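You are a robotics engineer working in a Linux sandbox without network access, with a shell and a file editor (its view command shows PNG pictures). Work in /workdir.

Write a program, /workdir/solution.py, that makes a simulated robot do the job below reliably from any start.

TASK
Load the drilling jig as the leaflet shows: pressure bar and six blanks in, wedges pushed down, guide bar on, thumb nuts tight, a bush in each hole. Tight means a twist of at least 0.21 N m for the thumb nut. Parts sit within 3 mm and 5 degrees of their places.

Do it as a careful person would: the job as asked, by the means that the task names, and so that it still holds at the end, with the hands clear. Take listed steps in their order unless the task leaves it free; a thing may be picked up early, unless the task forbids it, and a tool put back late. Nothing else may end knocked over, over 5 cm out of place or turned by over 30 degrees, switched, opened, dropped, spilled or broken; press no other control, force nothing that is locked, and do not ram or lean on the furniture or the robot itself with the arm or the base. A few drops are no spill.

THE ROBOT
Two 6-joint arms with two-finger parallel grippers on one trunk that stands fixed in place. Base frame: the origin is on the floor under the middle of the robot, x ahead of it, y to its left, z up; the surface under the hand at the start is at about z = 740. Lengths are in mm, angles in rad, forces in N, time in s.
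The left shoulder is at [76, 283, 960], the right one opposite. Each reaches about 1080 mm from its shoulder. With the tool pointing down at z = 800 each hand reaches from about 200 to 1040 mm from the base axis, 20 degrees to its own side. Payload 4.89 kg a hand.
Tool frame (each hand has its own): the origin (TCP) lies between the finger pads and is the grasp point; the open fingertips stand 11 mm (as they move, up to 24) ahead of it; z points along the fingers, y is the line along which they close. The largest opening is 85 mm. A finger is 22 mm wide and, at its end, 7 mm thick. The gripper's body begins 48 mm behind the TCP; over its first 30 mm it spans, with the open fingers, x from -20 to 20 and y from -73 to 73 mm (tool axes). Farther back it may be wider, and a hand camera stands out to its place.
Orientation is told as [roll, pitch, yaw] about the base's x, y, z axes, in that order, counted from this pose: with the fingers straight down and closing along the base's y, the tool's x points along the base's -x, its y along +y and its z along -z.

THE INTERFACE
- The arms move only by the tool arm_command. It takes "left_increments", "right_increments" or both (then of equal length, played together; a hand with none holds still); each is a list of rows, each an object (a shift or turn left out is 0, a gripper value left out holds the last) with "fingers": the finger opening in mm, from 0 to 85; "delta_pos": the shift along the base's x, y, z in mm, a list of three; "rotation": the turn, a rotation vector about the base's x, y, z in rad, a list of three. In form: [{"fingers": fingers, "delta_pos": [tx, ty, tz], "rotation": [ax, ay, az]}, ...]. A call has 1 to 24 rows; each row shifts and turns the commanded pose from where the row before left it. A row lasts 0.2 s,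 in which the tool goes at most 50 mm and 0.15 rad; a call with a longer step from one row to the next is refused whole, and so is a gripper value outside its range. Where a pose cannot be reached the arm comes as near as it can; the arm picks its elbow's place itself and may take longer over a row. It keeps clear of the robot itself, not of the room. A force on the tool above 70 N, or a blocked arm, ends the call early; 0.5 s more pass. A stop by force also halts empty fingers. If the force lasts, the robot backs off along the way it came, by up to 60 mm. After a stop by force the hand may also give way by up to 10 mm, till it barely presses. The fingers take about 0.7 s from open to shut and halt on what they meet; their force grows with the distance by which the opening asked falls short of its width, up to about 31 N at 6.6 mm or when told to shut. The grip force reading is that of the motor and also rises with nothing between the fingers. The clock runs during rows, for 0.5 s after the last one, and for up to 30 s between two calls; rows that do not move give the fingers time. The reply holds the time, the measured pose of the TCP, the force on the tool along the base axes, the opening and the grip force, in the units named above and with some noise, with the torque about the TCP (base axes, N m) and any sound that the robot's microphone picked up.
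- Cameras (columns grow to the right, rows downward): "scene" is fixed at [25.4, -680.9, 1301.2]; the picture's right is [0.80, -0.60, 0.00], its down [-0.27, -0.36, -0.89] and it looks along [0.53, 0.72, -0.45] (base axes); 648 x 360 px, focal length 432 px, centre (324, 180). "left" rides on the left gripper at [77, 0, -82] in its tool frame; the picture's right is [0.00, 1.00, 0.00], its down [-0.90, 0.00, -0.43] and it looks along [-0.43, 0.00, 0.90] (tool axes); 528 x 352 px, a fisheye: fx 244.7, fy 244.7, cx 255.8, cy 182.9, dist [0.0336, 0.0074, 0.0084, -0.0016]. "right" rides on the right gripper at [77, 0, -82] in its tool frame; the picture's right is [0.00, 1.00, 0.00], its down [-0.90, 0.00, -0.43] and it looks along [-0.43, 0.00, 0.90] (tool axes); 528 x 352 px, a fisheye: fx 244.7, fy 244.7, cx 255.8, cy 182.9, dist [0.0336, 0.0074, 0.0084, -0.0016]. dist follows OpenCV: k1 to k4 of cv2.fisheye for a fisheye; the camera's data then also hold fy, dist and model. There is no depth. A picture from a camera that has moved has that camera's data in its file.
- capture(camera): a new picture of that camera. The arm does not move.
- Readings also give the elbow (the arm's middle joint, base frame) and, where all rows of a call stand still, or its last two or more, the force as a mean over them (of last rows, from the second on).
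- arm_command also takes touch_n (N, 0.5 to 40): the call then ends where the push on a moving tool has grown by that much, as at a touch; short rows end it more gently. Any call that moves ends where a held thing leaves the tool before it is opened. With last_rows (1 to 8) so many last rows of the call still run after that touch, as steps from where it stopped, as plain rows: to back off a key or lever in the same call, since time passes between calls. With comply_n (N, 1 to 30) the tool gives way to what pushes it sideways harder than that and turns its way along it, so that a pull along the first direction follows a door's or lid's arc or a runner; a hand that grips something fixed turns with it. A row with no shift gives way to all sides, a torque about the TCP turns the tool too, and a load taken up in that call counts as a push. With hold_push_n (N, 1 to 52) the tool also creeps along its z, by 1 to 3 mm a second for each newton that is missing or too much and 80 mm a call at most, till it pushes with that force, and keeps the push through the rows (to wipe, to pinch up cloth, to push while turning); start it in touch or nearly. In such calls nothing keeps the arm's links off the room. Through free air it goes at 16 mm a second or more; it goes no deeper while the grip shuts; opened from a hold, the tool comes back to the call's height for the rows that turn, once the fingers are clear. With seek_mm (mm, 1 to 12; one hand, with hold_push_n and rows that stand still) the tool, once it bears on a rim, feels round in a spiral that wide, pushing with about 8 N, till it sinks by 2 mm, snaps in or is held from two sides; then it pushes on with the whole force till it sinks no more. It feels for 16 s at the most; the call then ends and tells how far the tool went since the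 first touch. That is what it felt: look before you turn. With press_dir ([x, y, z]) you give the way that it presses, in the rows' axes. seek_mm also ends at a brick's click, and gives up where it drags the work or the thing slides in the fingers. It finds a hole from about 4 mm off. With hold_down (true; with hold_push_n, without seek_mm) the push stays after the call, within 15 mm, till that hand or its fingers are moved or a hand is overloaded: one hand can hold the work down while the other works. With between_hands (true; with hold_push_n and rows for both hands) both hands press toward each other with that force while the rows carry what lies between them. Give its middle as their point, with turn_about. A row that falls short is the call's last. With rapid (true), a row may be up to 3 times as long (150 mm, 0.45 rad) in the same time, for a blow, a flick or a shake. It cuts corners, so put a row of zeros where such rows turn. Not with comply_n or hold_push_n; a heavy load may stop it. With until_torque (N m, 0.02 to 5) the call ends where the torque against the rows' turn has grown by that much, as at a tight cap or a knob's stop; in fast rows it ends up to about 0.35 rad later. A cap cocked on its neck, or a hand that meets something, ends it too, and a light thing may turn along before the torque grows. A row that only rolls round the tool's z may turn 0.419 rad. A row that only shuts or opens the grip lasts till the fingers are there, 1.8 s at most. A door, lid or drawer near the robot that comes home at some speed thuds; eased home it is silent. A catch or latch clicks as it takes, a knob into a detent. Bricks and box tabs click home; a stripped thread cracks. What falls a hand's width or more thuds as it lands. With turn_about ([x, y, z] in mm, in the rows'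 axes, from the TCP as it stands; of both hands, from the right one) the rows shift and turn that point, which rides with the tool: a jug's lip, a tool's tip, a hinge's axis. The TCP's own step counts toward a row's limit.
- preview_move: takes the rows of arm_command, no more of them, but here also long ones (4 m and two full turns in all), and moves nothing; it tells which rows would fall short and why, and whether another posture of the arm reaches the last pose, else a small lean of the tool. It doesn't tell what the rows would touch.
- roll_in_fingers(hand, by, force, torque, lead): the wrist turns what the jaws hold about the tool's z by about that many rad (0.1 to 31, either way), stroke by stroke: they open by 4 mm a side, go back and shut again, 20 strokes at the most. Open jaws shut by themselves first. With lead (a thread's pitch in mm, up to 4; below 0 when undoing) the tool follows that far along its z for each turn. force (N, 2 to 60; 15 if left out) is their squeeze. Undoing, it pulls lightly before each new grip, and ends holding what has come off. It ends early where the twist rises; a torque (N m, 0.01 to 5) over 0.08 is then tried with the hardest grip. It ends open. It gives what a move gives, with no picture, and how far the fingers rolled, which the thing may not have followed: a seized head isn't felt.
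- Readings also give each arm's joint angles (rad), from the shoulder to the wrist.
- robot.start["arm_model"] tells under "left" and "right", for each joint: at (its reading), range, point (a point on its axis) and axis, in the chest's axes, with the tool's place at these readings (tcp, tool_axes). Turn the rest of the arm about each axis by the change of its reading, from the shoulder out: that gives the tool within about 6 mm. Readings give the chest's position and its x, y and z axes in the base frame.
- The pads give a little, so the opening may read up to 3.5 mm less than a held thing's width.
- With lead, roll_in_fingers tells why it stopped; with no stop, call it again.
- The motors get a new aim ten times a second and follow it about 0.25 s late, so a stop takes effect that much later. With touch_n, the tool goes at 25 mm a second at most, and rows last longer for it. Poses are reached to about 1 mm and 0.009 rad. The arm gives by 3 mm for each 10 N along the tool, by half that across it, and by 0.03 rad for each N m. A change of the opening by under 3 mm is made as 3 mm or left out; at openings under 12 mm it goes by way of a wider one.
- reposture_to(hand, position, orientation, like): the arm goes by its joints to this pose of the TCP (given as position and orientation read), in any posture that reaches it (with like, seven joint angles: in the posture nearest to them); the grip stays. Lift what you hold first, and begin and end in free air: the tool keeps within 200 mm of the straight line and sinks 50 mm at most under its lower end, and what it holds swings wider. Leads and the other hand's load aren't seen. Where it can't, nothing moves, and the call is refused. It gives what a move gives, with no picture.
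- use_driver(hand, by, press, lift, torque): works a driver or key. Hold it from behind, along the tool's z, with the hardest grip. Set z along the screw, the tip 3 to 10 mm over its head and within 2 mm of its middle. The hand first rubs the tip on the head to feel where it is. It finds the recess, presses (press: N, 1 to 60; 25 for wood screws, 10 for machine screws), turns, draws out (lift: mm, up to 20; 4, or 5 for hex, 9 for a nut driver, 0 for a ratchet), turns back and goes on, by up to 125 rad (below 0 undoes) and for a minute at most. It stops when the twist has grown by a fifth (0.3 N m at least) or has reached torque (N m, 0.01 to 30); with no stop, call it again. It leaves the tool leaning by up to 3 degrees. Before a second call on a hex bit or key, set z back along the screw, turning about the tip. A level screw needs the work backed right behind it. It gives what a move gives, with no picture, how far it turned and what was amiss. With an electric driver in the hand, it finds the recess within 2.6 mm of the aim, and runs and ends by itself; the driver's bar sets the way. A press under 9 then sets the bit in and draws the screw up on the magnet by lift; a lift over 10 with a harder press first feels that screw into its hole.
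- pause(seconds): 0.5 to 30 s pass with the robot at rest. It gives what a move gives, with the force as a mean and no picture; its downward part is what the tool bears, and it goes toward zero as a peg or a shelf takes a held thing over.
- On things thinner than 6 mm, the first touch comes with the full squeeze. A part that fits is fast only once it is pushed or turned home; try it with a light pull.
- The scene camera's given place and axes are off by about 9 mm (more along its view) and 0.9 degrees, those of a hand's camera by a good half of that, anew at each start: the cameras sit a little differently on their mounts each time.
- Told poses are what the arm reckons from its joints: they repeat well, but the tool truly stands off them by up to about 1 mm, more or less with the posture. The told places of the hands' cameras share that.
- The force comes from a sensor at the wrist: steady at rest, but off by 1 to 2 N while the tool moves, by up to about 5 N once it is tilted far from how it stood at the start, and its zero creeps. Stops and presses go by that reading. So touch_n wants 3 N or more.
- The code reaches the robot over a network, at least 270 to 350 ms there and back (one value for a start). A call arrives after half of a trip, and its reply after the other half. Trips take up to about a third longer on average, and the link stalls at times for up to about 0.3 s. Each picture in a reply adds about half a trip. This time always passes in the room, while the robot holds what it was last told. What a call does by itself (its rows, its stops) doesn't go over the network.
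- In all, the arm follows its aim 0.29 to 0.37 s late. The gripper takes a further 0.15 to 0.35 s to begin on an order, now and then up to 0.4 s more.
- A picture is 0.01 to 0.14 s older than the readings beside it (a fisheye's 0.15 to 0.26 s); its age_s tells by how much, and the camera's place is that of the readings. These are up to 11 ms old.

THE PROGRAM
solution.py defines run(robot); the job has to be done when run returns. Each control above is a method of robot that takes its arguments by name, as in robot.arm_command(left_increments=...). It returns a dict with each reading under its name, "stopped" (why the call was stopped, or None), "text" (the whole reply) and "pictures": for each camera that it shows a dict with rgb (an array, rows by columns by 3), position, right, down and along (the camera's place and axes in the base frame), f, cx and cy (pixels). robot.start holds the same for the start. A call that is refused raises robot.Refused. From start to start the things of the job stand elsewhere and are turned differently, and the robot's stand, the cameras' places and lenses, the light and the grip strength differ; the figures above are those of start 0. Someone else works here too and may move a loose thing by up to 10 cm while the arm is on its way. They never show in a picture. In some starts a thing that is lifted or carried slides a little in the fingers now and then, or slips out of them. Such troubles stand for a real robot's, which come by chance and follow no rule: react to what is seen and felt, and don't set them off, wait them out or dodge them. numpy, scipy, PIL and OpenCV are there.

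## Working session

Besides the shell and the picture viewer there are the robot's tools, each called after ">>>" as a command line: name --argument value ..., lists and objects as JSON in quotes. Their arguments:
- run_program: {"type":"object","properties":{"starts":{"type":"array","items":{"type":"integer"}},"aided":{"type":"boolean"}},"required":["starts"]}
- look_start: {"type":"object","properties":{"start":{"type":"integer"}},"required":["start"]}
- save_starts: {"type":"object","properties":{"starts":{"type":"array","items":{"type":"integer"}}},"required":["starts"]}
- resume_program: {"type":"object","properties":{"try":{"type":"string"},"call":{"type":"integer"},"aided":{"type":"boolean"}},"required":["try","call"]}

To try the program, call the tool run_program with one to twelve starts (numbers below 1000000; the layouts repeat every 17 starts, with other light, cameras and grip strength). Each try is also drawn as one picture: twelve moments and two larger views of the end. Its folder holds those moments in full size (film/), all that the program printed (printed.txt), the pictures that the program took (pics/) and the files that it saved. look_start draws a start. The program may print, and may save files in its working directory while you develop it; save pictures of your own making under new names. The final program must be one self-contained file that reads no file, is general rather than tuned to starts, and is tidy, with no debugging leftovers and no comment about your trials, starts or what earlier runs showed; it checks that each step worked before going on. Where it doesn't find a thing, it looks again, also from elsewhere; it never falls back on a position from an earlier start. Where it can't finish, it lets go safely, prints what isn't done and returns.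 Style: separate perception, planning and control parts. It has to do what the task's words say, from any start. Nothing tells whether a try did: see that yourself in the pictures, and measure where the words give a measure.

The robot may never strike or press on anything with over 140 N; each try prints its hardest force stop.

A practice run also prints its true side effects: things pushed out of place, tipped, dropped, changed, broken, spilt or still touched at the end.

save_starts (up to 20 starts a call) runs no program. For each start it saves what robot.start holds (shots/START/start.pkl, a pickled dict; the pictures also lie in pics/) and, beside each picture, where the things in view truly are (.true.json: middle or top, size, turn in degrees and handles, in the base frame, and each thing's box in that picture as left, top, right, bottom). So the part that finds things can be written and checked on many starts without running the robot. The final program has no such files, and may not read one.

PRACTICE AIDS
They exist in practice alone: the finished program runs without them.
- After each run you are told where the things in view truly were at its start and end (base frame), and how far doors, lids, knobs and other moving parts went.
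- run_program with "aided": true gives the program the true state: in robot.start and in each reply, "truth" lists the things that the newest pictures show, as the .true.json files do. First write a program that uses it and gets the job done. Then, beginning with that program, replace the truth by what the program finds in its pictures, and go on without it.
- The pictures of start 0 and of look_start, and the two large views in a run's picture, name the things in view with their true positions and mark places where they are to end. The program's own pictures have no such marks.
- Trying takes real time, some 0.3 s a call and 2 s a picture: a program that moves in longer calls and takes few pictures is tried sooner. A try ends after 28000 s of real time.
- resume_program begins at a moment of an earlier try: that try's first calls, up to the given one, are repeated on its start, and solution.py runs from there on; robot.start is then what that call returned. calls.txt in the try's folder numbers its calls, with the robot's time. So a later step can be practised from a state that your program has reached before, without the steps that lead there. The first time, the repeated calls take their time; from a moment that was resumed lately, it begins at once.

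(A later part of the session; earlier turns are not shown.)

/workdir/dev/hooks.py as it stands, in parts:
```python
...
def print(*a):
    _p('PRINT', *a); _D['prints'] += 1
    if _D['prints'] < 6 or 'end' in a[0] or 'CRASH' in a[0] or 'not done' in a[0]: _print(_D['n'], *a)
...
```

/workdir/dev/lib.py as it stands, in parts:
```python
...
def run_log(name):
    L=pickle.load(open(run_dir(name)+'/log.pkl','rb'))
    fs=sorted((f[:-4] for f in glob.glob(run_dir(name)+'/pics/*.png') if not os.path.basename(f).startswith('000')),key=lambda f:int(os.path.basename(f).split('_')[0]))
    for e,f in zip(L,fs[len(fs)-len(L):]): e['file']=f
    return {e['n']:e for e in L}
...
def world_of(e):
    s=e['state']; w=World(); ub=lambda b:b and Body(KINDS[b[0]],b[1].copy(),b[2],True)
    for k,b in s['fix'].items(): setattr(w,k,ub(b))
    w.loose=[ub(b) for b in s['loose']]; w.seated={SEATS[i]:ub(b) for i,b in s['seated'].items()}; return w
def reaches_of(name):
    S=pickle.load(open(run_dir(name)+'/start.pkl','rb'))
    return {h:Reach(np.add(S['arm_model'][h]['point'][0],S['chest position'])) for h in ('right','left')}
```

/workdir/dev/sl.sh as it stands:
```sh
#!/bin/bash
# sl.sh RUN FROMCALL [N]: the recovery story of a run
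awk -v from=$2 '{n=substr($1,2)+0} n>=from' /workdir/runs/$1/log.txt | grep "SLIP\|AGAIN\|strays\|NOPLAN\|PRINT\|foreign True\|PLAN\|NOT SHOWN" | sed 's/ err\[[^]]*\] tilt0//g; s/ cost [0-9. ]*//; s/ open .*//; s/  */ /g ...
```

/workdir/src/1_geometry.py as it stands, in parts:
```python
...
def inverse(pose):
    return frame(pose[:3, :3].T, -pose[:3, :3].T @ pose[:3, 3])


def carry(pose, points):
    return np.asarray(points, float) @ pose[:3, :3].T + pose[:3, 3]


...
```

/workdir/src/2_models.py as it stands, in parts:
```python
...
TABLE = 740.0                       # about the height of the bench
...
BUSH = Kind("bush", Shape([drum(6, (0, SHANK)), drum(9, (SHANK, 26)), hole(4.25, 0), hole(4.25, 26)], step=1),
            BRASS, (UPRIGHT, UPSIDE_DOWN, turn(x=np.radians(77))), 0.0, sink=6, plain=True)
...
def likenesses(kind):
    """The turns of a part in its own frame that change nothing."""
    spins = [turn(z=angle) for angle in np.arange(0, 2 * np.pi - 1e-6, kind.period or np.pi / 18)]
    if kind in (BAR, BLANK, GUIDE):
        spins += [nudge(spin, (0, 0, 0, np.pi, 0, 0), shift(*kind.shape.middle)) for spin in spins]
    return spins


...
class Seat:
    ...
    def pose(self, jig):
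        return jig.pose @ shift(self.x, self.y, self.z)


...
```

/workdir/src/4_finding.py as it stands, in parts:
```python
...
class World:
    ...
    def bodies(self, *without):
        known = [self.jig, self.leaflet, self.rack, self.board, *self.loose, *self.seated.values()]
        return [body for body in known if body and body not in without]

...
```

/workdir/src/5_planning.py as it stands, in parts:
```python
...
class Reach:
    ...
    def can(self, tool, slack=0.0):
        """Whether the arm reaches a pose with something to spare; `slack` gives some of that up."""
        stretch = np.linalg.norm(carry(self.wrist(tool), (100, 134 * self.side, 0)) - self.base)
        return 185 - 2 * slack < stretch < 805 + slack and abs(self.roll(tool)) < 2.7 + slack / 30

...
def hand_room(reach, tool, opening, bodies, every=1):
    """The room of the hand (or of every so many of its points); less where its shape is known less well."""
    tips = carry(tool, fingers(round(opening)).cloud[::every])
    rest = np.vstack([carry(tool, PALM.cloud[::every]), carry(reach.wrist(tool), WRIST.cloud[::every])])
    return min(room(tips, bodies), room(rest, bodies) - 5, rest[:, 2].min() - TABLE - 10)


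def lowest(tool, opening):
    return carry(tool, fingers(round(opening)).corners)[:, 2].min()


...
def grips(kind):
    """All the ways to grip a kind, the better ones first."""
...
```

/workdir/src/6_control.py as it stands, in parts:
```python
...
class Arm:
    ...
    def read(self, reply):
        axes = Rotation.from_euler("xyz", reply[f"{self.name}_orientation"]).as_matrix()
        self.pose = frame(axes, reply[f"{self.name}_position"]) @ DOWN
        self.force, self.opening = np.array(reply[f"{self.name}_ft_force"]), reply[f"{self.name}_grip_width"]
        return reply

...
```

```bash
cd /workdir && echo 131; dev/sl.sh 063_start131 370 22; echo 135; dev/sl.sh 063_start135 380 18 330
```

```text
131
[374 1266s] SLIP bush [-51.2 -0.5 182.7]
[374 1266s] PRINT trouble: the right arm did not arrive: the held thing left the tool
[382 1281s] strays bush 0.55[797. -62. 748.]z0.9 0.54[798. -54. 748.]z0.2 0.53[798. -54. 748.]z0.8 0.51[793. -59. 756.]z-0.9 err[-2.5 -6.7 -0.1] tilt77
[382 1281s] AGAIN bush missing 1 ['0.68[467. -69. 753.]', '0.66[ 503. -311. 753.]', '0.64[ 783. -175. 749.] err[-0.7 1.2 0.7] tilt77', '0.58[798. -54. 749.] err[-1.1 1.4 0.7] tilt77'] TRUTH [([-63.0, 
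[382 1281s] PLAN bush -51 right seat from [467.1 -68.7 753. ]yaw 30>50 slant 0>0
[400 1336s] PLAN bush -17 right seat from [ 502.7 -311.4 753. ]yaw 0>50 slant 0>0
[414 1367s] PLAN bush right put_aside from [ 783.3 -174.8 748.7]yaw 58>-0 slant 33>45
[428 1402s] PLAN bush 17 right seat from [ 530. -300. 753.]yaw 0>50 slant 0>0
[444 1436s] PLAN bush right put_aside from [797.9 -53.6 748.7]yaw 64>80 slant 27>52
[458 1469s] PLAN bush 51 right seat from [ 530. -300. 753.]yaw -0>50 slant 0>0
[484 1522s] strays bush 0.53[838. 33. 750.]z0.4 0.51[838. 40. 747.]z0.9 0.48[839. 33. 748.]z0.2 0.48[838. 33. 749.]z0.2 err[-2.4 0. 1.7] tilt77
[484 1522s] AGAIN bush missing 0 ['0.35[838. 33. 749.] err[-2. -0.2 0.7] tilt77'] TRUTH 
[484 1522s] PLAN bush right put_aside from [838. 32.8 748.7]yaw -13>-21 slant 10>6
[489 1563s] PRINT trouble: the right hand does not hold the bush as it should
[491 1568s] PRINT CRASH Traceback (most recent call last):
[491 1568s] PRINT end; cpu 174 seated 17
135
[381 1246s] SLIP bush [ 91.7 -8.1 204.8]
[381 1246s] PRINT trouble: the right arm did not arrive: the held thing left the tool
[389 1262s] strays bush 0.79[630. -23. 909.]z1.0 0.51[629. -23. 915.]z-1.0 0.22[616. 89. 821.]z-0.6 0.20[616. -26. 821.]z-1.0
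[389 1262s] AGAIN bush missing 1 ['0.59[ 757. -304. 753.]', '0.67[630. -23. 909.]'] TRUTH [([93.0, -9.0, 170.0], 0), ([-51.0, -0.0, 155.0], 0), ([-85.0, -0.0, 155.0], 0), ([-17.0, -0.0, 155.0], 0), ([373.0, 121.0, 14.0], 0)]
[389 1262s] PLAN bush 17 right seat from [629.6 -23.3 909.2]yaw 101>60 slant 0>0
[407 1314s] PLAN bush 51 right seat from [ 757.4 -304.4 753. ]yaw 0>50 slant 0>0
[431 1363s] strays bush 0.53[637. 139. 815.]z0.6 0.53[632. 140. 816.]z0.9 0.52[631. 139. 817.]z-0.9 0.47[639. 138. 816.]z0.2
[431 1363s] AGAIN bush missing 1 [] TRUTH [([17.0, -0.0, 155.0], 0), ([-51.0, -0.0, 155.0], 0), ([-85.0, -1.0, 155.0], 0), ([-17.0, -0.0, 155.0], 0), ([51.0, -0.0, 155.0], 0)]
[448 1406s] AGAIN bush missing 1 [] TRUTH [([17.0, -0.0, 155.0], 0), ([-51.0, -0.0, 155.0], 0), ([-67.0, 1.0, 65.0], 25), ([-85.0, -1.0, 155.0], 0), ([-17.0, -0.0, 155.0], 0), ([51.0, -0.0, 155.0], 0)]
[466 1446s] AGAIN bush missing 1 [] TRUTH [([17.0, -0.0, 155.0], 0), ([-51.0, -0.0, 155.0], 0), ([-67.0, 1.0, 65.0], 25), ([-85.0, -1.0, 155.0], 0), ([-17.0, -0.0, 155.0], 0), ([51.0, -0.0, 155.0], 0)]
[484 1486s] AGAIN bush missing 1 [] TRUTH [([17.0, -0.0, 155.0], 0), ([-51.0, -0.0, 155.0], 0), ([-67.0, 1.0, 65.0], 25), ([-85.0, -1.0, 155.0], 0), ([-17.0, -0.0, 155.0], 0), ([51.0, -0.0, 155.0], 0)]
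[495 1513s] strays bush 
[495 1513s] AGAIN bush missing 1 [] TRUTH [([17.0, -0.0, 155.0], 0), ([-51.0, -0.0, 155.0], 0), ([-67.0, 1.0, 65.0], 25), ([-85.0, -1.0, 155.0], 0), ([-17.0, -0.0, 155.0], 0), ([51.0, -0.0, 155.0], 0)]
[508 1542s] strays bush 0.21[629. 427. 852.]z0.2 0.21[615. 426. 854.]z0.2 0.21[595. 430. 864.]z-1.0 0.21[666. 431. 783.]z0.2
[508 1542s] AGAIN bush missing 1 [] TRUTH [([17.0, -0.0, 155.0], 0), ([-51.0, -0.0, 155.0], 0), ([-85.0, -1.0, 155.0], 0), ([-17.0, -0.0, 155.0], 0), ([51.0, -0.0, 155.0], 0)]
[508 1542s] PRINT trouble: no bush is to be found
[519 1580s] strays bush 0.53[632. 140. 816.]z0.9 0.49[631. 138. 817.]z-0.9 0.39[634. 139. 818.]z0.6 0.34[616. -24. 813.]z0.2
[519 1580s] AGAIN bush missing 1 [] TRUTH [([17.0, -0.0, 155.0], 0), ([-51.0, -0.0, 155.0], 0), ([-85.0, -1.0, 155.0], 0), ([-17.0, -0.0, 155.0], 0), ([51.0, -0.0, 155.0], 0)]
```

```bash
cd /workdir && echo 134; dev/sl.sh 063_start134 396 40 170 | grep -v strays; cat > /tmp/t.py <<'EOF'
exec(open('/workdir/dev/corr.py').read())
name='063_start129'
L=run_log(name); e=L[max(L)]; w=world_of(e); RR=reaches_of(name)
part=w.loose[0]; B=w.bodies(part); print(part.middle,carry(inverse(w.leaflet.pose),part.middle),w.leaflet.pose[:3,3])
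for h,reach in RR.items():
  for g in grips(BUSH):
    best=(-99,)
    for l in likenesses(BUSH):
        tool=part.pose@l@g.tool
        if tool[2,2]<-.6 and abs(tool[2,1])<.24 and reach.can(tool) and lowest(tool,g.width)>TABLE+1:
            r=hand_room(reach,tool,g.width+7,B,3)
            if r>best[0]: best=(round(r,1),[(b.kind.name,round(hand_room(reach,tool,g.width+7,[b]),1)) for b in B if hand_room(reach,tool,g.width+7,[b])<3],tool[:3,2])
    if best[0]>-6: print(h,round(np.degrees(g.lean)),g.width,round(g.cost,2),best)
EOF
python3 /tmp/t.py | head -20
```

```text
134
[396 1329s] SLIP bush [107.4 123.3 193.2]
[396 1329s] PRINT trouble: the right arm did not arrive: the held thing left the tool
[404 1344s] AGAIN bush missing 0 ['0.64[ 564. -456. 753.] err[ 0.4 -0.3 0. ] tilt180', '0.80[ 739. -209. 753.]', '0.59[ 741. -206. 768.]', '0.52[803. -62. 749.] err[ 0.4 
[404 1344s] PLAN bush right put_aside from [ 740.6 -206.3 768.4]yaw 60>90 slant 42>51
[432 1440s] AGAIN bush missing 0 ['0.64[ 564. -456. 753.] err[ 0.4 -0.3 0. ] tilt180', '0.80[ 739. -209. 753.] err[ -63.6 -147. 4. ] tilt90', '0.52[803. -62. 749.] err[ 0
[432 1440s] PLAN bush -17 right seat from [ 739.4 -209. 753. ]yaw 80>60 slant 0>0
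[441 1464s] AGAIN bush missing 1 ['0.64[ 564. -456. 753.] err[ 0.4 -0.3 0. ] tilt180', '0.52[803. -62. 749.] err[ 0.4 0. -0.3] tilt90', '0.57[ 532. -274. 749.] err[-0.4 1
[441 1464s] PLAN bush right put_aside from [ 564.4 -456.3 753. ]yaw -20>0 slant 38>52
[460 1538s] AGAIN bush missing 1 ['0.52[803. -62. 749.] err[ 0.4 0. -0.3] tilt90', '0.57[ 532. -274. 749.] err[-0.4 1.9 -0.3] tilt90', '0.63[ 569. -479. 749.] err[-1. 0. 
[460 1538s] PLAN bush right put_aside from [ 569. -479. 748.7]yaw 1>0 slant 32>45
[473 1573s] PRINT trouble: the bush is not to be brought to the jig
[473 1573s] PLAN bush -17 right seat from [ 570. -480. 753.]yaw -20>50 slant 0>0
[484 1599s] SLIP bush [ 19.2 -8. 216.2]
[484 1599s] PRINT trouble: the right arm did not arrive: the held thing left the tool
[492 1614s] AGAIN bush missing 1 ['0.57[ 532. -274. 749.] err[-0.4 1.9 -0.3] tilt90', '0.68[681. -0. 910.]', '0.55[802. -61. 749.] err[-0.7 1.3 -0.3] tilt90'] TRUTH [([-8
[492 1614s] PLAN bush -17 right seat from [680.5 -0.3 910.1]yaw 28>50 slant 0>0
[506 1651s] PLAN bush right put_aside from [ 531.6 -274.1 748.7]yaw -90>-90 slant 32>45
[520 1686s] PLAN bush 17 right seat from [ 530. -480. 753.]yaw -20>50 slant 0>0
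[538 1733s] PLAN bush right put_aside from [802.3 -60.7 748.7]yaw -72>-70 slant 25>52
[552 1770s] PLAN bush 51 right seat from [ 670. -480. 753.]yaw -20>50 slant 0>0
[576 1818s] AGAIN bush missing 1 [] TRUTH [([-85.0, 0.0, 155.0], 0), ([16.0, 0.0, 155.0], 0), ([-18.0, 0.0, 155.0], 0), ([-51.0, 0.0, 155.0], 0), ([50.0, -1.0, 154.0], 0)
[593 1862s] AGAIN bush missing 0 ['0.54[ 558. -183. 753.] err[-0.2 0.1 0. ] tilt180'] TRUTH 
[600 1885s] AGAIN bush missing 0 ['0.69[ 558. -182. 753.] err[-0.4 0.6 0. ] tilt180'] TRUTH 
[600 1885s] PLAN bush right put_aside from [ 557.6 -182.4 753. ]yaw 10>-0 slant 38>52
[610 1938s] PRINT trouble: the right arm did not arrive: stopped in row 5 (right hand): the held thing left the tool; the commanded pose is now the measured one
[618 1956s] AGAIN bush missing 0 ['0.62[ 557. -472. 749.] err[0.1 0.3 0.7] tilt77'] TRUTH 
[618 1956s] PLAN bush right put_aside from [ 557.1 -471.7 748.7]yaw -14>-20 slant 32>45
[624 1973s] PRINT trouble: the right hand does not hold the bush as it should
[632 1991s] AGAIN bush missing 0 ['0.61[ 556. -471. 749.] err[ 0.5 -0.5 0.7] tilt77'] TRUTH 
[632 1991s] PLAN bush right put_aside from [ 555.5 -470.5 748.7]yaw -18>-20 slant 32>45
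[645 2025s] PLAN bush 85 right seat from [ 550. -480. 753.]yaw -20>-50 slant 0>0
[739.34 -84.16 753.01] [   1.24 -222.74   13.01] [764.54 137.16 740.  ]
right 180 18 0.8 (np.float64(0.5), [('leaflet', np.float64(-1.1))], array([ 0., -0., -1.]))
right 180 18 1.08 (np.float64(0.5), [('leaflet', np.float64(-0.7))], array([ 0., -0., -1.]))
right 135 12 2.8 (np.float64(-1.2), [('leaflet', np.float64(-4.0))], array([-0.24,  0.66, -0.71]))
right 135 12 2.8 (np.float64(-2.5), [('jig', np.float64(-0.2)), ('leaflet', np.float64(-2.5)), ('thumb nut', np.float64(-10.4))], array([-0.12,  0.7 , -0.71]))
right 142 12 2.8 (np.float64(-2.5), [('leaflet', np.float64(-3.1)), ('thumb nut', np.float64(1.5))], array([-0.11,  0.61, -0.79]))
right 142 12 2.8 (np.float64(-3.1), [('leaflet', np.float64(-3.1)), ('thumb nut', np.float64(1.5))], array([-0.11,  0.61, -0.79]))
left 180 18 0.8 (np.float64(0.5), [('leaflet', np.float64(-1.1))], array([ 0., -0., -1.]))
left 180 18 1.08 (np.float64(0.5), [('leaflet', np.float64(-0.7))], array([ 0., -0., -1.]))
left 142 12 2.8 (np.float64(-4.6), [('jig', np.float64(-4.6)), ('leaflet', np.float64(2.4))], array([ 0.21,  0.58, -0.79]))
left 142 12 2.8 (np.float64(-4.6), [('jig', np.float64(-4.6)), ('leaflet', np.float64(2.4))], array([ 0.21,  0.58, -0.79]))
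```

```bash
cd /workdir && grep -n "" runs/063_start131/log.txt | awk '{n=substr($1,index($1,"[")+1)+0} (n>=281 && n<=335) || n>=484' | grep -v "jig 0\.\|fit3\|foreign" | sed 's/  */ /g' | cut -c1-170 | head -48; ls runs/063_start131/film | tail -3
```

```text
159:[281 1037s] PRINT trouble: the right hand does not hold the bush as it should
160:[290 1057s] found bush 0.81[ 819. -101.]z1 0.77[ 721. -240.]z1 0.76[ 787. -213.]z1 0.66[798. -55.]z0
197:[290 1057s] strays bush 0.84[ 819. -101. 753.]z1.0 0.83[ 819. -101. 755.]z1.0 0.81[ 721. -240. 753.]z1.0 0.81[ 721. -240. 752.]z1.0 err[-0.7 0.4 -0.3] tilt0
202:[290 1057s] in seat []
207:[290 1057s] AGAIN bush missing 0 ['0.68[467. -69. 753.] err[0.1 0.3 0. ] tilt0', '0.66[ 503. -311. 753.] err[-0.3 0.6 0. ] tilt0', '0.81[ 819. -101. 753.] err[-0.8 0.
208:[290 1057s] PLAN bush -85 right seat from [ 819.2 -100.6 753. ] cost 0.0 0.2 0.3 yaw -30>0 slant 0>0 open 32 28
209:[292 1069s] fit1 bush 0.72 d[ 0.5 -0.1 0. ] r[0. 0. 0.] err[-0.2 0.3 0. ] tilt0
210:[294 1074s] feel False rest[ 0.3 -0.3 0.3] rot[ 0.3 0.2 -0.2] F[0.5 0.2 0.5] w32.5
211:[296 1078s] feel False rest[ 0. -0.3 0.2] rot[-0.2 -0.1 -0.2] F[ 0.5 0.2 -0.5] w18.1
212:[299 1083s] ! arm_command None ['heard: thud']
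213:[301 1086s] SLIP bush [ 71. 131.7 156.6]
214:[301 1086s] PRINT trouble: the right arm did not arrive: the held thing left the tool
215:[309 1104s] found bush 0.78[ 787. -213.]z1 0.68[ 721. -240.]z1 0.64[798. -55.]z0 0.57[ 783. -175.]z0
264:[309 1104s] strays bush 0.82[ 722. -239. 755.]z1.0 0.82[ 787. -213. 753.]z1.0 0.77[ 787. -211. 757.]z1.0 0.74[ 787. -211. 759.]z1.0 err[0.6 1.5 1.7] tilt0
269:[309 1104s] in seat []
274:[309 1104s] AGAIN bush missing 0 ['0.68[467. -69. 753.] err[0.1 0.3 0. ] tilt0', '0.66[ 503. -311. 753.] err[-0.3 0.6 0. ] tilt0', '0.78[ 787. -213. 753.] err[-1. 1. 
275:[309 1104s] PLAN bush -85 right seat from [ 787. -213. 753.] cost 0.0 0.2 0.4 yaw -70>-60 slant 0>0 open 32 28
276:[311 1117s] fit1 bush 0.71 d[0.2 0.1 0. ] r[0. 0. 0.] err[-0.7 1. 0. ] tilt0
277:[313 1122s] feel False rest[-0.3 -0.5 -0.3] rot[ 0.1 -0.1 -0. ] F[0.6 0.2 1.1] w31.9
278:[315 1126s] feel False rest[-0.4 -0.5 -0.3] rot[ 0.1 -0.1 -0. ] F[ 0.4 0.3 -0.1] w17.7
279:[318 1132s] held bush 0.51 w17.7 F[0.5 0.1 0.5] T[-9. 1. 2.] err[-0. -0.2 -0.2] tilt0
280:[318 1132s] fit1 guide bar 0.81 d[ 0.5 -0.1 -0.2] r[-0. 0. -0.] err[-0.7 0.1 0. ] tilt0
281:[320 1138s] feel True rest[-0.5 0.1 4.3] rot[-0.1 0.1 -0.1] F[0.2 0.1 0.8] w17.7
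282:[323 1142s] fit1 guide bar 0.84 d[-0. 0. -0.1] r[-0. 0. -0.] err[-0.7 0.1 -0.1] tilt0
283:[323 1142s] fit1 bush 0.84 d[-0.2 -0.1 0.4] r[ 0. 0. -0.] err[ 0.1 0.1 -0.3] tilt0
284:[323 1142s] PLAN bush -51 right seat from [ 721.6 -239.5 754.7] cost 0.0 0.3 0.3 yaw 68>60 slant 0>0 open 32 28
285:[326 1150s] fit1 bush 0.78 d[-1.1 -1.5 0. ] r[0. 0. 0.] err[-0.6 -0. 1.7] tilt0
286:[328 1155s] feel False rest[-0.7 0. -0.1] rot[ 0.1 0.1 -0.2] F[0.4 0.5 0.3] w31.5
287:[330 1160s] feel False rest[-0.6 -0.1 0.5] rot[0.1 0.1 0.3] F[ 0.3 0.4 -0.6] w18.1
288:[335 1169s] SLIP bush [ 61.3 13. 206.3]
289:[335 1169s] PRINT trouble: the right arm did not arrive: the held thing left the tool
527:[484 1522s] found bush 0.35[838. 33.]z0
528:[484 1522s] strays bush 0.53[838. 33. 750.]z0.4 0.51[838. 40. 747.]z0.9 0.48[839. 33. 748.]z0.2 0.48[838. 33. 749.]z0.2 err[-2.4 0. 1.7] tilt77
529:[484 1522s] in seat []
531:[484 1522s] AGAIN bush missing 0 ['0.35[838. 33. 749.] err[-2. -0.2 0.7] tilt77'] TRUTH 
532:[484 1522s] PLAN bush right put_aside from [838. 32.8 748.7] cost 3.9 0.6 0.1 yaw -13>-21 slant 10>6 open 43.71201068356237 39.71201068356237
533:[486 1556s] fit1 bush 0.52 d[0.9 0.1 0. ] r[0. 0.5 0.1] err[-1.1 -0.1 0.7] tilt77
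534:[488 1561s] feel False rest[ 0.1 0.7 -0.3] rot[-0. 0.3 -0.2] F[0.1 0.1 0.3] w44.1
535:[489 1563s] PRINT trouble: the right hand does not hold the bush as it should
536:[491 1568s] found bush 
537:[491 1568s] PRINT CRASH Traceback (most recent call last):
538: File "solution.py", line 2063, in run
539: try: _run(wrapped)
540: ~~~~^^^^^^^^^
541: File "solution.py", line 1956, in run
542: while steps and job.attempt(steps[0][1]):
543: ~~~~~~~~~~~^^^^^^^^^^^^^
544: File "solution.py", line 1941, in attempt
09_1153s.png
10_1351s.png
11_1568s.png
```

```bash
cd /workdir; ls; ls src dev; wc -l src/*.py; cat dev/build.sh
```

```text
__pycache__
dev
final_v1.py
pics
runs
shots
solution.py
src
src.bak_0540
src.bak_0930
src.bak_1135
src.bak_1420
src.bak_v1
start0
v
dev:
along.py
base0.py
base1.py
build.sh
cal
case206.pkl
case206.py
corr.py
cover.py
cover2.py
dbg55.py
dbg_grip.py
dbg_shove.py
dbg_shove2.py
edit.py
ends.py
ex1.py
ex10.py
ex11.py
ex12.py
ex13.py
ex2.py
ex20.py
ex3.py
ex30.py
ex31.py
ex33.py
ex4.py
ex41.py
ex42.py
ex43.py
ex5.py
ex50.py
ex55.py
ex6.py
ex61.py
ex7.py
ex70.py
ex8.py
ex9.py
ex_askew.py
ex_drop.py
ex_last.py
ex_slip.py
ex_tail.py
flatbar.py
g.sh
hooks.py
jigm.py
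lib.py
meas.py
mem.py
mont.py
p0.pkl
p1.pkl
p2.pkl
p3.pkl
resume.py
sl.sh
startids.py
stats.py
stray.py
stress.py
stress_real.py
t1.py
t10.py
t11.py
t12.py
t2.py
t3.py
t4.py
t5.py
t6.py
t7.py
t8.py
t9.py

src:
1_geometry.py
2_models.py
3_views.py
4_finding.py
5_planning.py
6_control.py
7_job.py
  200 src/1_geometry.py
  198 src/2_models.py
  264 src/3_views.py
  367 src/4_finding.py
  320 src/5_planning.py
  155 src/6_control.py
  457 src/7_job.py
 1961 total
#!/bin/bash
# build.sh final | dev [extra.py]
cd /workdir
cat src/[0-9]_*.py > solution.py
if [ "$1" = dev ]; then cat dev/hooks.py ${2:-} >> solution.py; fi
python3 -m py_compile solution.py && wc -l solution.py
```

```bash
cd /workdir; cat src/1_geometry.py src/2_*.py
```

```text
"""Load the drilling jig: pressure bar, blanks, wedges, guide bar, thumb nuts and bushes.

Sections: geometry, the things of the job, perception, planning, control, the job.
Lengths are in mm, angles in rad, forces in N; a pose is a 4 x 4 matrix in the base frame.
"""
import itertools
from collections import namedtuple
from dataclasses import dataclass, replace
from functools import cached_property, lru_cache, partial

import cv2
import numpy as np
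from scipy.ndimage import map_coordinates
from scipy.spatial.transform import Rotation


class Trouble(Exception):
    """A step did not work."""


# ======================================================================================
# Geometry
# ======================================================================================

X, Y, Z = np.eye(3)


def frame(axes=np.eye(3), position=(0, 0, 0)):
    pose = np.eye(4)
    pose[:3, :3], pose[:3, 3] = axes, position
    return pose


def shift(x=0.0, y=0.0, z=0.0):
    return frame(position=(x, y, z))


def turn(x=0.0, y=0.0, z=0.0):
    """The pose of a rotation vector."""
    return twisted((0, 0, 0, x, y, z))


def inverse(pose):
    return frame(pose[:3, :3].T, -pose[:3, :3].T @ pose[:3, 3])


def carry(pose, points):
    return np.asarray(points, float) @ pose[:3, :3].T + pose[:3, 3]


def rotation_vector(axes):
    return Rotation.from_matrix(axes).as_rotvec()


def twisted(twist):
    """The pose of a shift (twist[:3]) and a rotation vector (twist[3:])."""
    return frame(cv2.Rodrigues(np.array(twist[3:], float))[0], twist[:3])


def nudge(pose, twist, about):
    """The pose shifted and turned by a twist, in and about the frame `about`."""
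    return about @ twisted(twist) @ inverse(about) @ pose


def unit(vectors):
    return vectors / (np.linalg.norm(vectors, axis=-1, keepdims=True) + 1e-12)


def angle_between(a, b):
    return float(np.arccos(np.clip(unit(np.asarray(a, float)) @ unit(np.asarray(b, float)), -1, 1)))


def wrap(angle):
    return (angle + np.pi) % (2 * np.pi) - np.pi


# A convex piece spans two rings of corners. Its style tells which edges show: all of them
# ("flat"), the rims and the outline ("round"), or only the upper rim ("hole").
Piece = namedtuple("Piece", "low high style", defaults=["flat"])


def rectangle(xs, ys, z):
    (x0, x1), (y0, y1) = sorted(xs), sorted(ys)
    return np.array([[x0, y0, z], [x1, y0, z], [x1, y1, z], [x0, y1, z]], float)


def ring(radius, z, x=0.0, y=0.0, corners=24):
    angles = (np.arange(corners) + 0.5) * 2 * np.pi / corners
    return np.c_[x + radius * np.cos(angles), y + radius * np.sin(angles), np.full(corners, z)]


def box(xs, ys, zs):
    return Piece(rectangle(xs, ys, zs[0]), rectangle(xs, ys, zs[1]))


def drum(radius, zs, x=0.0, y=0.0):
    return Piece(ring(radius, zs[0], x, y), ring(radius, zs[1], x, y), "round")


def hole(radius, z, x=0.0, y=0.0):
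    """The rim of a hole in a level face; a face at z <= 0 looks down."""
    lift = 0.01 if z > 0 else -0.01
    return Piece(ring(radius, z - lift, x, y), ring(radius, z + lift, x, y), "hole")


def _spread(start, end, step):
    """Fractions that put points about `step` apart between two points."""
    count = max(1, int(round(np.linalg.norm(end - start) / step)))
    return (np.arange(count)[:, None] + 0.5) / count


def _plane(corners, inside):
    middle = corners.mean(0)
    normal = unit(np.cross(corners - middle, np.roll(corners, -1, 0) - middle).sum(0))
    normal *= np.sign(normal @ (middle - inside))
    return np.r_[normal, normal @ middle]


class Shape:
    """A solid of convex pieces, with points spread along its edges and over its faces."""

    def __init__(self, pieces, step=1.5):
        self.pieces, self.step = pieces, step
        self.solids = [piece for piece in pieces if piece.style != "hole"]
        self.corners = np.vstack([np.vstack(piece[:2]) for piece in pieces])
        self.middle = (self.corners.min(0) + self.corners.max(0)) / 2
        self.size = np.ptp(self.corners, axis=0)
        self.radius = np.linalg.norm(self.corners - self.middle, axis=1).max()
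        self.faces = [self._faces(piece) for piece in self.solids]
        self.planes = np.vstack(self.faces)
        self.first_plane = np.cumsum([0] + [len(faces) for faces in self.faces[:-1]])

    @staticmethod
    def _faces(piece):
        """The planes of a piece: its two caps, then its sides."""
        low, high = piece[:2]
        sides = np.stack([low, np.roll(low, -1, 0), np.roll(high, -1, 0), high], 1)
        inside = (low.mean(0) + high.mean(0)) / 2
        return np.array([_plane(corners, inside) for corners in [low, high, *sides]])

    @cached_property
    def edges(self):
        """Edge points: place, direction, the two faces that meet there, and whether it is smooth."""
        rows = []
        for piece in self.pieces:
            (low, high, style), faces = piece, self._faces(piece)
            for i in range(len(low)):
                side, before = faces[2 + i], faces[2 + (i - 1) % len(low)]
                j = (i + 1) % len(low)
                lines = [(high[i], high[j], faces[1], faces[1] if style == "hole" else side, False)]
                if style != "hole":
                    lines += [(low[i], low[j], faces[0], side, False),
                              (low[i], high[i], side, before, style == "round")]
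                for start, end, *meeting in lines:
                    rows += [(start + t * (end - start), unit(end - start), *meeting)
                             for t in _spread(start, end, self.step)]
        return [np.array(column) for column in zip(*rows)]

    @cached_property
    def skin(self):
        """Points on the faces, with their outward normals."""
        points, normals = [], []
        for (low, high, _), faces in zip(self.solids, self.faces):
            for i in range(len(low)):
                j = (i + 1) % len(low)
                patches = [(low[i], low[j], low.mean(0), low.mean(0), faces[0]),
                           (high[i], high[j], high.mean(0), high.mean(0), faces[1]),
                           (low[i], low[j], high[i], high[j], faces[2 + i])]
                for a, b, c, d, plane in patches:
                    for t in _spread((a + b) / 2, (c + d) / 2, 2 * self.step):
                        start, end = a + t * (c - a), b + t * (d - b)
                        points.append(start + _spread(start, end, 2 * self.step) * (end - start))
                        normals.append(np.tile(plane[:3], (len(points[-1]), 1)))
        return np.vstack(points), np.vstack(normals)

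    @cached_property
    def cloud(self):
        """Points all over it."""
        return np.vstack([self.corners, self.edges[0][~self.edges[4]], self.skin[0]])

    def hides(self, points, eye):
        """Which points the solid hides from the eye (both in its own frame)."""
        hidden = np.zeros(len(points), bool)
        sight = points - eye
        along = np.clip(sight @ (self.middle - eye) / (sight ** 2).sum(1), 0, 1)
        near = np.linalg.norm(eye + along[:, None] * sight - self.middle, axis=1) < self.radius
        if near.any():
            normals, offsets = self.planes[:, :3], self.planes[:, 3] - 0.15
            at_eye, at_point = normals @ eye - offsets, points[near] @ normals.T - offsets
            crossing = at_eye / (at_eye - at_point + 1e-12)
            enter = np.where(at_eye > 0, np.where(at_point > 0, 2, crossing), 0)
            leave = np.where((at_point > 0) & (at_eye <= 0), crossing, 1)
            hidden[near] = (np.maximum.reduceat(enter, self.first_plane, 1)
                            < np.minimum.reduceat(leave, self.first_plane, 1)).any(1)
        return hidden

    def distance(self, points):
        """How far points (in the solid's frame) lie outside it, at the least."""
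        heights = points @ self.planes[:, :3].T - self.planes[:, 3]
        return np.maximum.reduceat(heights, self.first_plane, 1).min(1)


# ======================================================================================
# The things of the job
# ======================================================================================

TABLE = 740.0                       # about the height of the bench
BENCH = ((290, 1000), (-600, 480))  # the part of the bench on which the job's things may lie

# The jig's frame lies on the bench midway between the studs: x along the row of pockets,
# y toward the back wall. A part's frame lies in the middle of its foot as it sits in the jig.
FLOOR, STOP_TOP, POST_TOP, STUD_TOP = 20.0, 49.5, 140.4, 165.0
POCKETS = (-85, -51, -17, 17, 51, 85)
STUDS = (-135.1, 135.1)
NOTCHES = (-51, 51)
GUIDE_TOP = POST_TOP + 16
SHANK = 15.5
SLOTS, SLOT_FLOOR = list(itertools.product((-28, 28), (-72, -24, 24, 72))), 6.0
BOARD_HOLES = list(itertools.product((-50, 0, 50), (-25, 25)))


def _jig():
    pieces = [box((-157.5, 157.5), (-68.1, 39.7), (0, FLOOR)), box((-112, 112), (11.5, 31.5), (FLOOR, 80))]
    for side, stud, notch in zip((-1, 1), STUDS, NOTCHES):
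        pieces += [box((121.3 * side, 148.6 * side), (-16, 15.6), (FLOOR, POST_TOP)),
                   drum(4, (POST_TOP, STUD_TOP), stud),
                   box((108.5 * side, 119.4 * side), (-41, -9), (FLOOR, STOP_TOP)),
                   box((notch - 23.8, notch - 13.2), (-60.7, -34.2), (FLOOR, 69.5)),
                   box((notch + 13.2, notch + 23.8), (-60.7, -34.2), (FLOOR, 69.5)),
                   Piece(rectangle((notch - 13.2, notch + 13.2), (-60.7, -36), FLOOR),
                         rectangle((notch - 13.2, notch + 13.2), (-60.7, -41.2), 69.5))]
    for x in range(-102, 103, 34):
        pieces += [box((x - 8.9, x + 8.9), (-8.8, 11.5), (FLOOR, 48)),
                   Piece(rectangle((x - 8.9, x + 8.9), (-8.8, 11.5), 48),
                         rectangle((x - 6.9, x + 6.9), (-8.8, 11.5), 50))]
    return Shape(pieces, step=3)


def fingertip(opening):
    """How far the fingertips stand ahead of the TCP."""
    return np.sqrt(57.5 ** 2 - (opening / 2 - 5.7) ** 2) - 33


@lru_cache(maxsize=None)
def fingers(opening):
    """The fingers with their linkage, in the tool's frame."""
    inner, tip, knuckle = opening / 2, fingertip(opening), 64.5 + 0.11 * opening
    pieces = [box((-20, 20), (-38, 38), (-70, -49))]
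    for side in (-1, 1):
        def section(x, near, far, z):
            return rectangle((-x, x), (side * near, side * far), z)
        pieces += [Piece(section(11, inner, inner + 7.5, tip - 38), section(11, inner, inner + 7.5, tip)),
                   Piece(section(11, inner, inner + 15, tip - 38), section(11, inner, inner + 14.5, tip - 8)),
                   Piece(section(14, inner, inner + 32, tip - 56), section(14, inner, inner + 32, tip - 37)),
                   Piece(section(20, 2, knuckle, -68), section(20, inner, inner + 32, tip - 46)),
                   Piece(section(20, 2, knuckle, -80), section(20, 2, knuckle, -68))]
    return Shape(pieces, step=3.5)


PALM = Shape([box((-17, 17), (-64, 64), (-100, -80)), box((-22, 22), (-42, 42), (-105, -70)),
              box((38, 100), (-18, 18), (-130, -75)), box((-56, -30), (-20, 20), (-120, -75)),
              drum(39, (-200, -100)), drum(48, (-310, -195))], step=6)
WRIST = Shape([box((40, 160), (-190, 190), (-55, 55))], step=10)

# A colour is a range of redness, blueness and brightness, each against the bench (View.tints).
GREEN = ((-1, -0.24), (-0.1, 0.25), (-3, 0.3))
ORANGE = ((0.2, 2), (-1, -0.05), (-3, 1))
SILVER = ((-0.3, -0.07), (0.06, 0.5), (-0.3, 2))
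STEEL = ((-0.3, -0.06), (0.06, 0.5), (-3, 0.1))
BRASS = ((-0.25, 0.6), (-3, -0.18), (-2, 1))
PALE = ((-0.25, 0.1), (-0.25, 0.15), (0.12, 2))
BROWN = ((0.05, 0.6), (-0.3, 0.15), (-3, -0.2))
DARK = ((-0.12, 0.25), (-0.2, 0.15), (-3, -0.35))

UPRIGHT, UPSIDE_DOWN = np.eye(4), turn(x=np.pi)
ON_X_FACE, ON_Y_FACE = turn(y=np.pi / 2), turn(x=np.pi / 2)


@dataclass(frozen=True, eq=False)
class Kind:
    """A sort of thing.

    `rests` are the ways in which it can lie, and turned by `period` it looks the same. It is found
    by the colour and outline of its `marks`, or else of its whole shape, `sink` under their top.
    A `plain` one has that colour on all sides.
    """
    name: str
    shape: Shape
    colour: tuple
    rests: tuple = (UPRIGHT,)
    period: float = np.pi
    marks: Shape = None
    sink: float = 0.0
    plain: bool = False

    def resting(self, rest, x=0.0, y=0.0, yaw=0.0, height=TABLE):
        """Its pose with the middle over (x, y), lying on a level surface."""
        middle, lowest = carry(rest, self.shape.middle), carry(rest, self.shape.corners)[:, 2].min()
        return shift(x, y, height) @ turn(z=yaw) @ shift(-middle[0], -middle[1], -lowest) @ rest


JIG = Kind("jig", _jig(), GREEN, marks=Shape([box((-157.5, 157.5), (-68.1, 39.7), (0, FLOOR))]))
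LEAFLET = Kind("leaflet", Shape([Piece(rectangle((0, 280), (-213.5, 213.5), 0),
                                       rectangle((139, 141), (-213.5, 213.5), 277))], step=5),
               SILVER, marks=Shape([box((0, 24), (-213.5, 213.5), (0, 1))]))
RACK = Kind("rack", Shape([box((-52, 52), (-98, 98), (0, 31))], step=3), PALE,
            marks=Shape([box((x - 7.5, x + 7.5), (y - 11.5, y + 11.5), (0, 120 + SLOT_FLOOR)) for x, y in SLOTS]))
BOARD = Kind("bush board", Shape([box((-68, 68), (-42, 42), (0, 18))]
                                 + [hole(6.9, 18, *place) for place in BOARD_HOLES], step=2),
             DARK, marks=Shape([drum(6.9, (0, 18), *place) for place in BOARD_HOLES]))
BAR = Kind("pressure bar", Shape([box((-107.5, 107.5), (-9, 9), (0, 50))], step=2), ORANGE, (UPRIGHT, ON_Y_FACE),
           plain=True)
BLANK = Kind("blank", Shape([box((-7.5, 7.5), (-11.5, 11.5), (0, 120))]), PALE, (UPRIGHT, ON_X_FACE, ON_Y_FACE))
WEDGE = Kind("wedge", Shape([Piece(rectangle((-12.5, 12.5), (-3.85, 3.85), 0), rectangle((-12.5, 12.5), (-8, 8), 80))]),
             BROWN, (ON_X_FACE, turn(x=np.pi / 2 - 0.052)))
GUIDE = Kind("guide bar", Shape([box((-152, 152), (-15, 15), (0, 16))]
                                + [hole(6.25, z, x) for x in POCKETS for z in (0, 16)]
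                                + [hole(4.45, z, x) for x in STUDS for z in (0, 16)], step=2),
             SILVER, (UPRIGHT, ON_Y_FACE), plain=True)
NUT = Kind("thumb nut", Shape([drum(9.5, (0, 8)), Piece(ring(16.1, 8, corners=8), ring(16.1, 20, corners=8)),
                               hole(4.4, 0), hole(4.4, 20)], step=1),
           STEEL, (UPRIGHT, UPSIDE_DOWN, ON_Y_FACE), np.pi / 4, sink=2, plain=True)
BUSH = Kind("bush", Shape([drum(6, (0, SHANK)), drum(9, (SHANK, 26)), hole(4.25, 0), hole(4.25, 26)], step=1),
            BRASS, (UPRIGHT, UPSIDE_DOWN, turn(x=np.radians(77))), 0.0, sink=6, plain=True)


@lru_cache(maxsize=None)
def likenesses(kind):
    """The turns of a part in its own frame that change nothing."""
    spins = [turn(z=angle) for angle in np.arange(0, 2 * np.pi - 1e-6, kind.period or np.pi / 18)]
    if kind in (BAR, BLANK, GUIDE):
        spins += [nudge(spin, (0, 0, 0, np.pi, 0, 0), shift(*kind.shape.middle)) for spin in spins]
    return spins


@dataclass(eq=False)
class Body:
    """One thing: where it was last seen, how surely, and whether that was from close by."""
    kind: Kind
    pose: np.ndarray
    score: float = 0.0
    checked: bool = False

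    @property
    def upright(self):
        return self.pose[2, 2] > 0.95

    @property
    def shape(self):
        return self.kind.shape

    @property
    def middle(self):
        return carry(self.pose, self.shape.middle)

    def turned(self, rotation):
        return Body(self.kind, nudge(self.pose, (0, 0, 0, *rotation), shift(*self.middle)))

    def reversed(self):
        """The same thing, turned the other way round on the spot."""
        pivot = carry(self.pose, (self.kind.marks or self.shape).middle)
        return Body(self.kind, nudge(self.pose, (0, 0, 0, 0, 0, np.pi), shift(*pivot)))

    def distance(self, points):
        return self.shape.distance(carry(inverse(self.pose), points))

    def hides(self, points, eye):
        back = inverse(self.pose)
        return self.shape.hides(carry(back, points), carry(back, eye))


@dataclass(frozen=True, eq=False)
class Seat:
    """Where a part goes, in the jig's frame.

    It is sighted at `entry` above that, can meet something from `mouth` on, is lowered till it bears
    `touch`, and counts as put in once it is `slack` above its place or less.
    """
    kind: Kind
    x: float
    y: float
    z: float
    entry: float
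    mouth: float
    touch: float = 5.0
    slack: float = 3.0

    def pose(self, jig):
        return jig.pose @ shift(self.x, self.y, self.z)


BAR_SEAT = Seat(BAR, 0, -23.5, FLOOR, 62, 50, slack=6)
BLANK_SEATS = [Seat(BLANK, x, -1.2, FLOOR, 72, 60, touch=8, slack=6) for x in POCKETS[::-1]]
WEDGE_SEATS = [Seat(WEDGE, x, -35.3, FLOOR + 6, 72, 44, slack=25) for x in NOTCHES[::-1]]
GUIDE_SEAT = Seat(GUIDE, 0, 0, POST_TOP, 37, STUD_TOP - POST_TOP, touch=8, slack=21)
NUT_SEATS = [Seat(NUT, x, 0, GUIDE_TOP, 22, STUD_TOP - GUIDE_TOP, slack=10) for x in STUDS]
BUSH_SEATS = [Seat(BUSH, x, 0, GUIDE_TOP - SHANK, 28, SHANK, slack=6.5) for x in POCKETS]
SEATS = [BAR_SEAT, *BLANK_SEATS, *WEDGE_SEATS, GUIDE_SEAT, *NUT_SEATS, *BUSH_SEATS]
```

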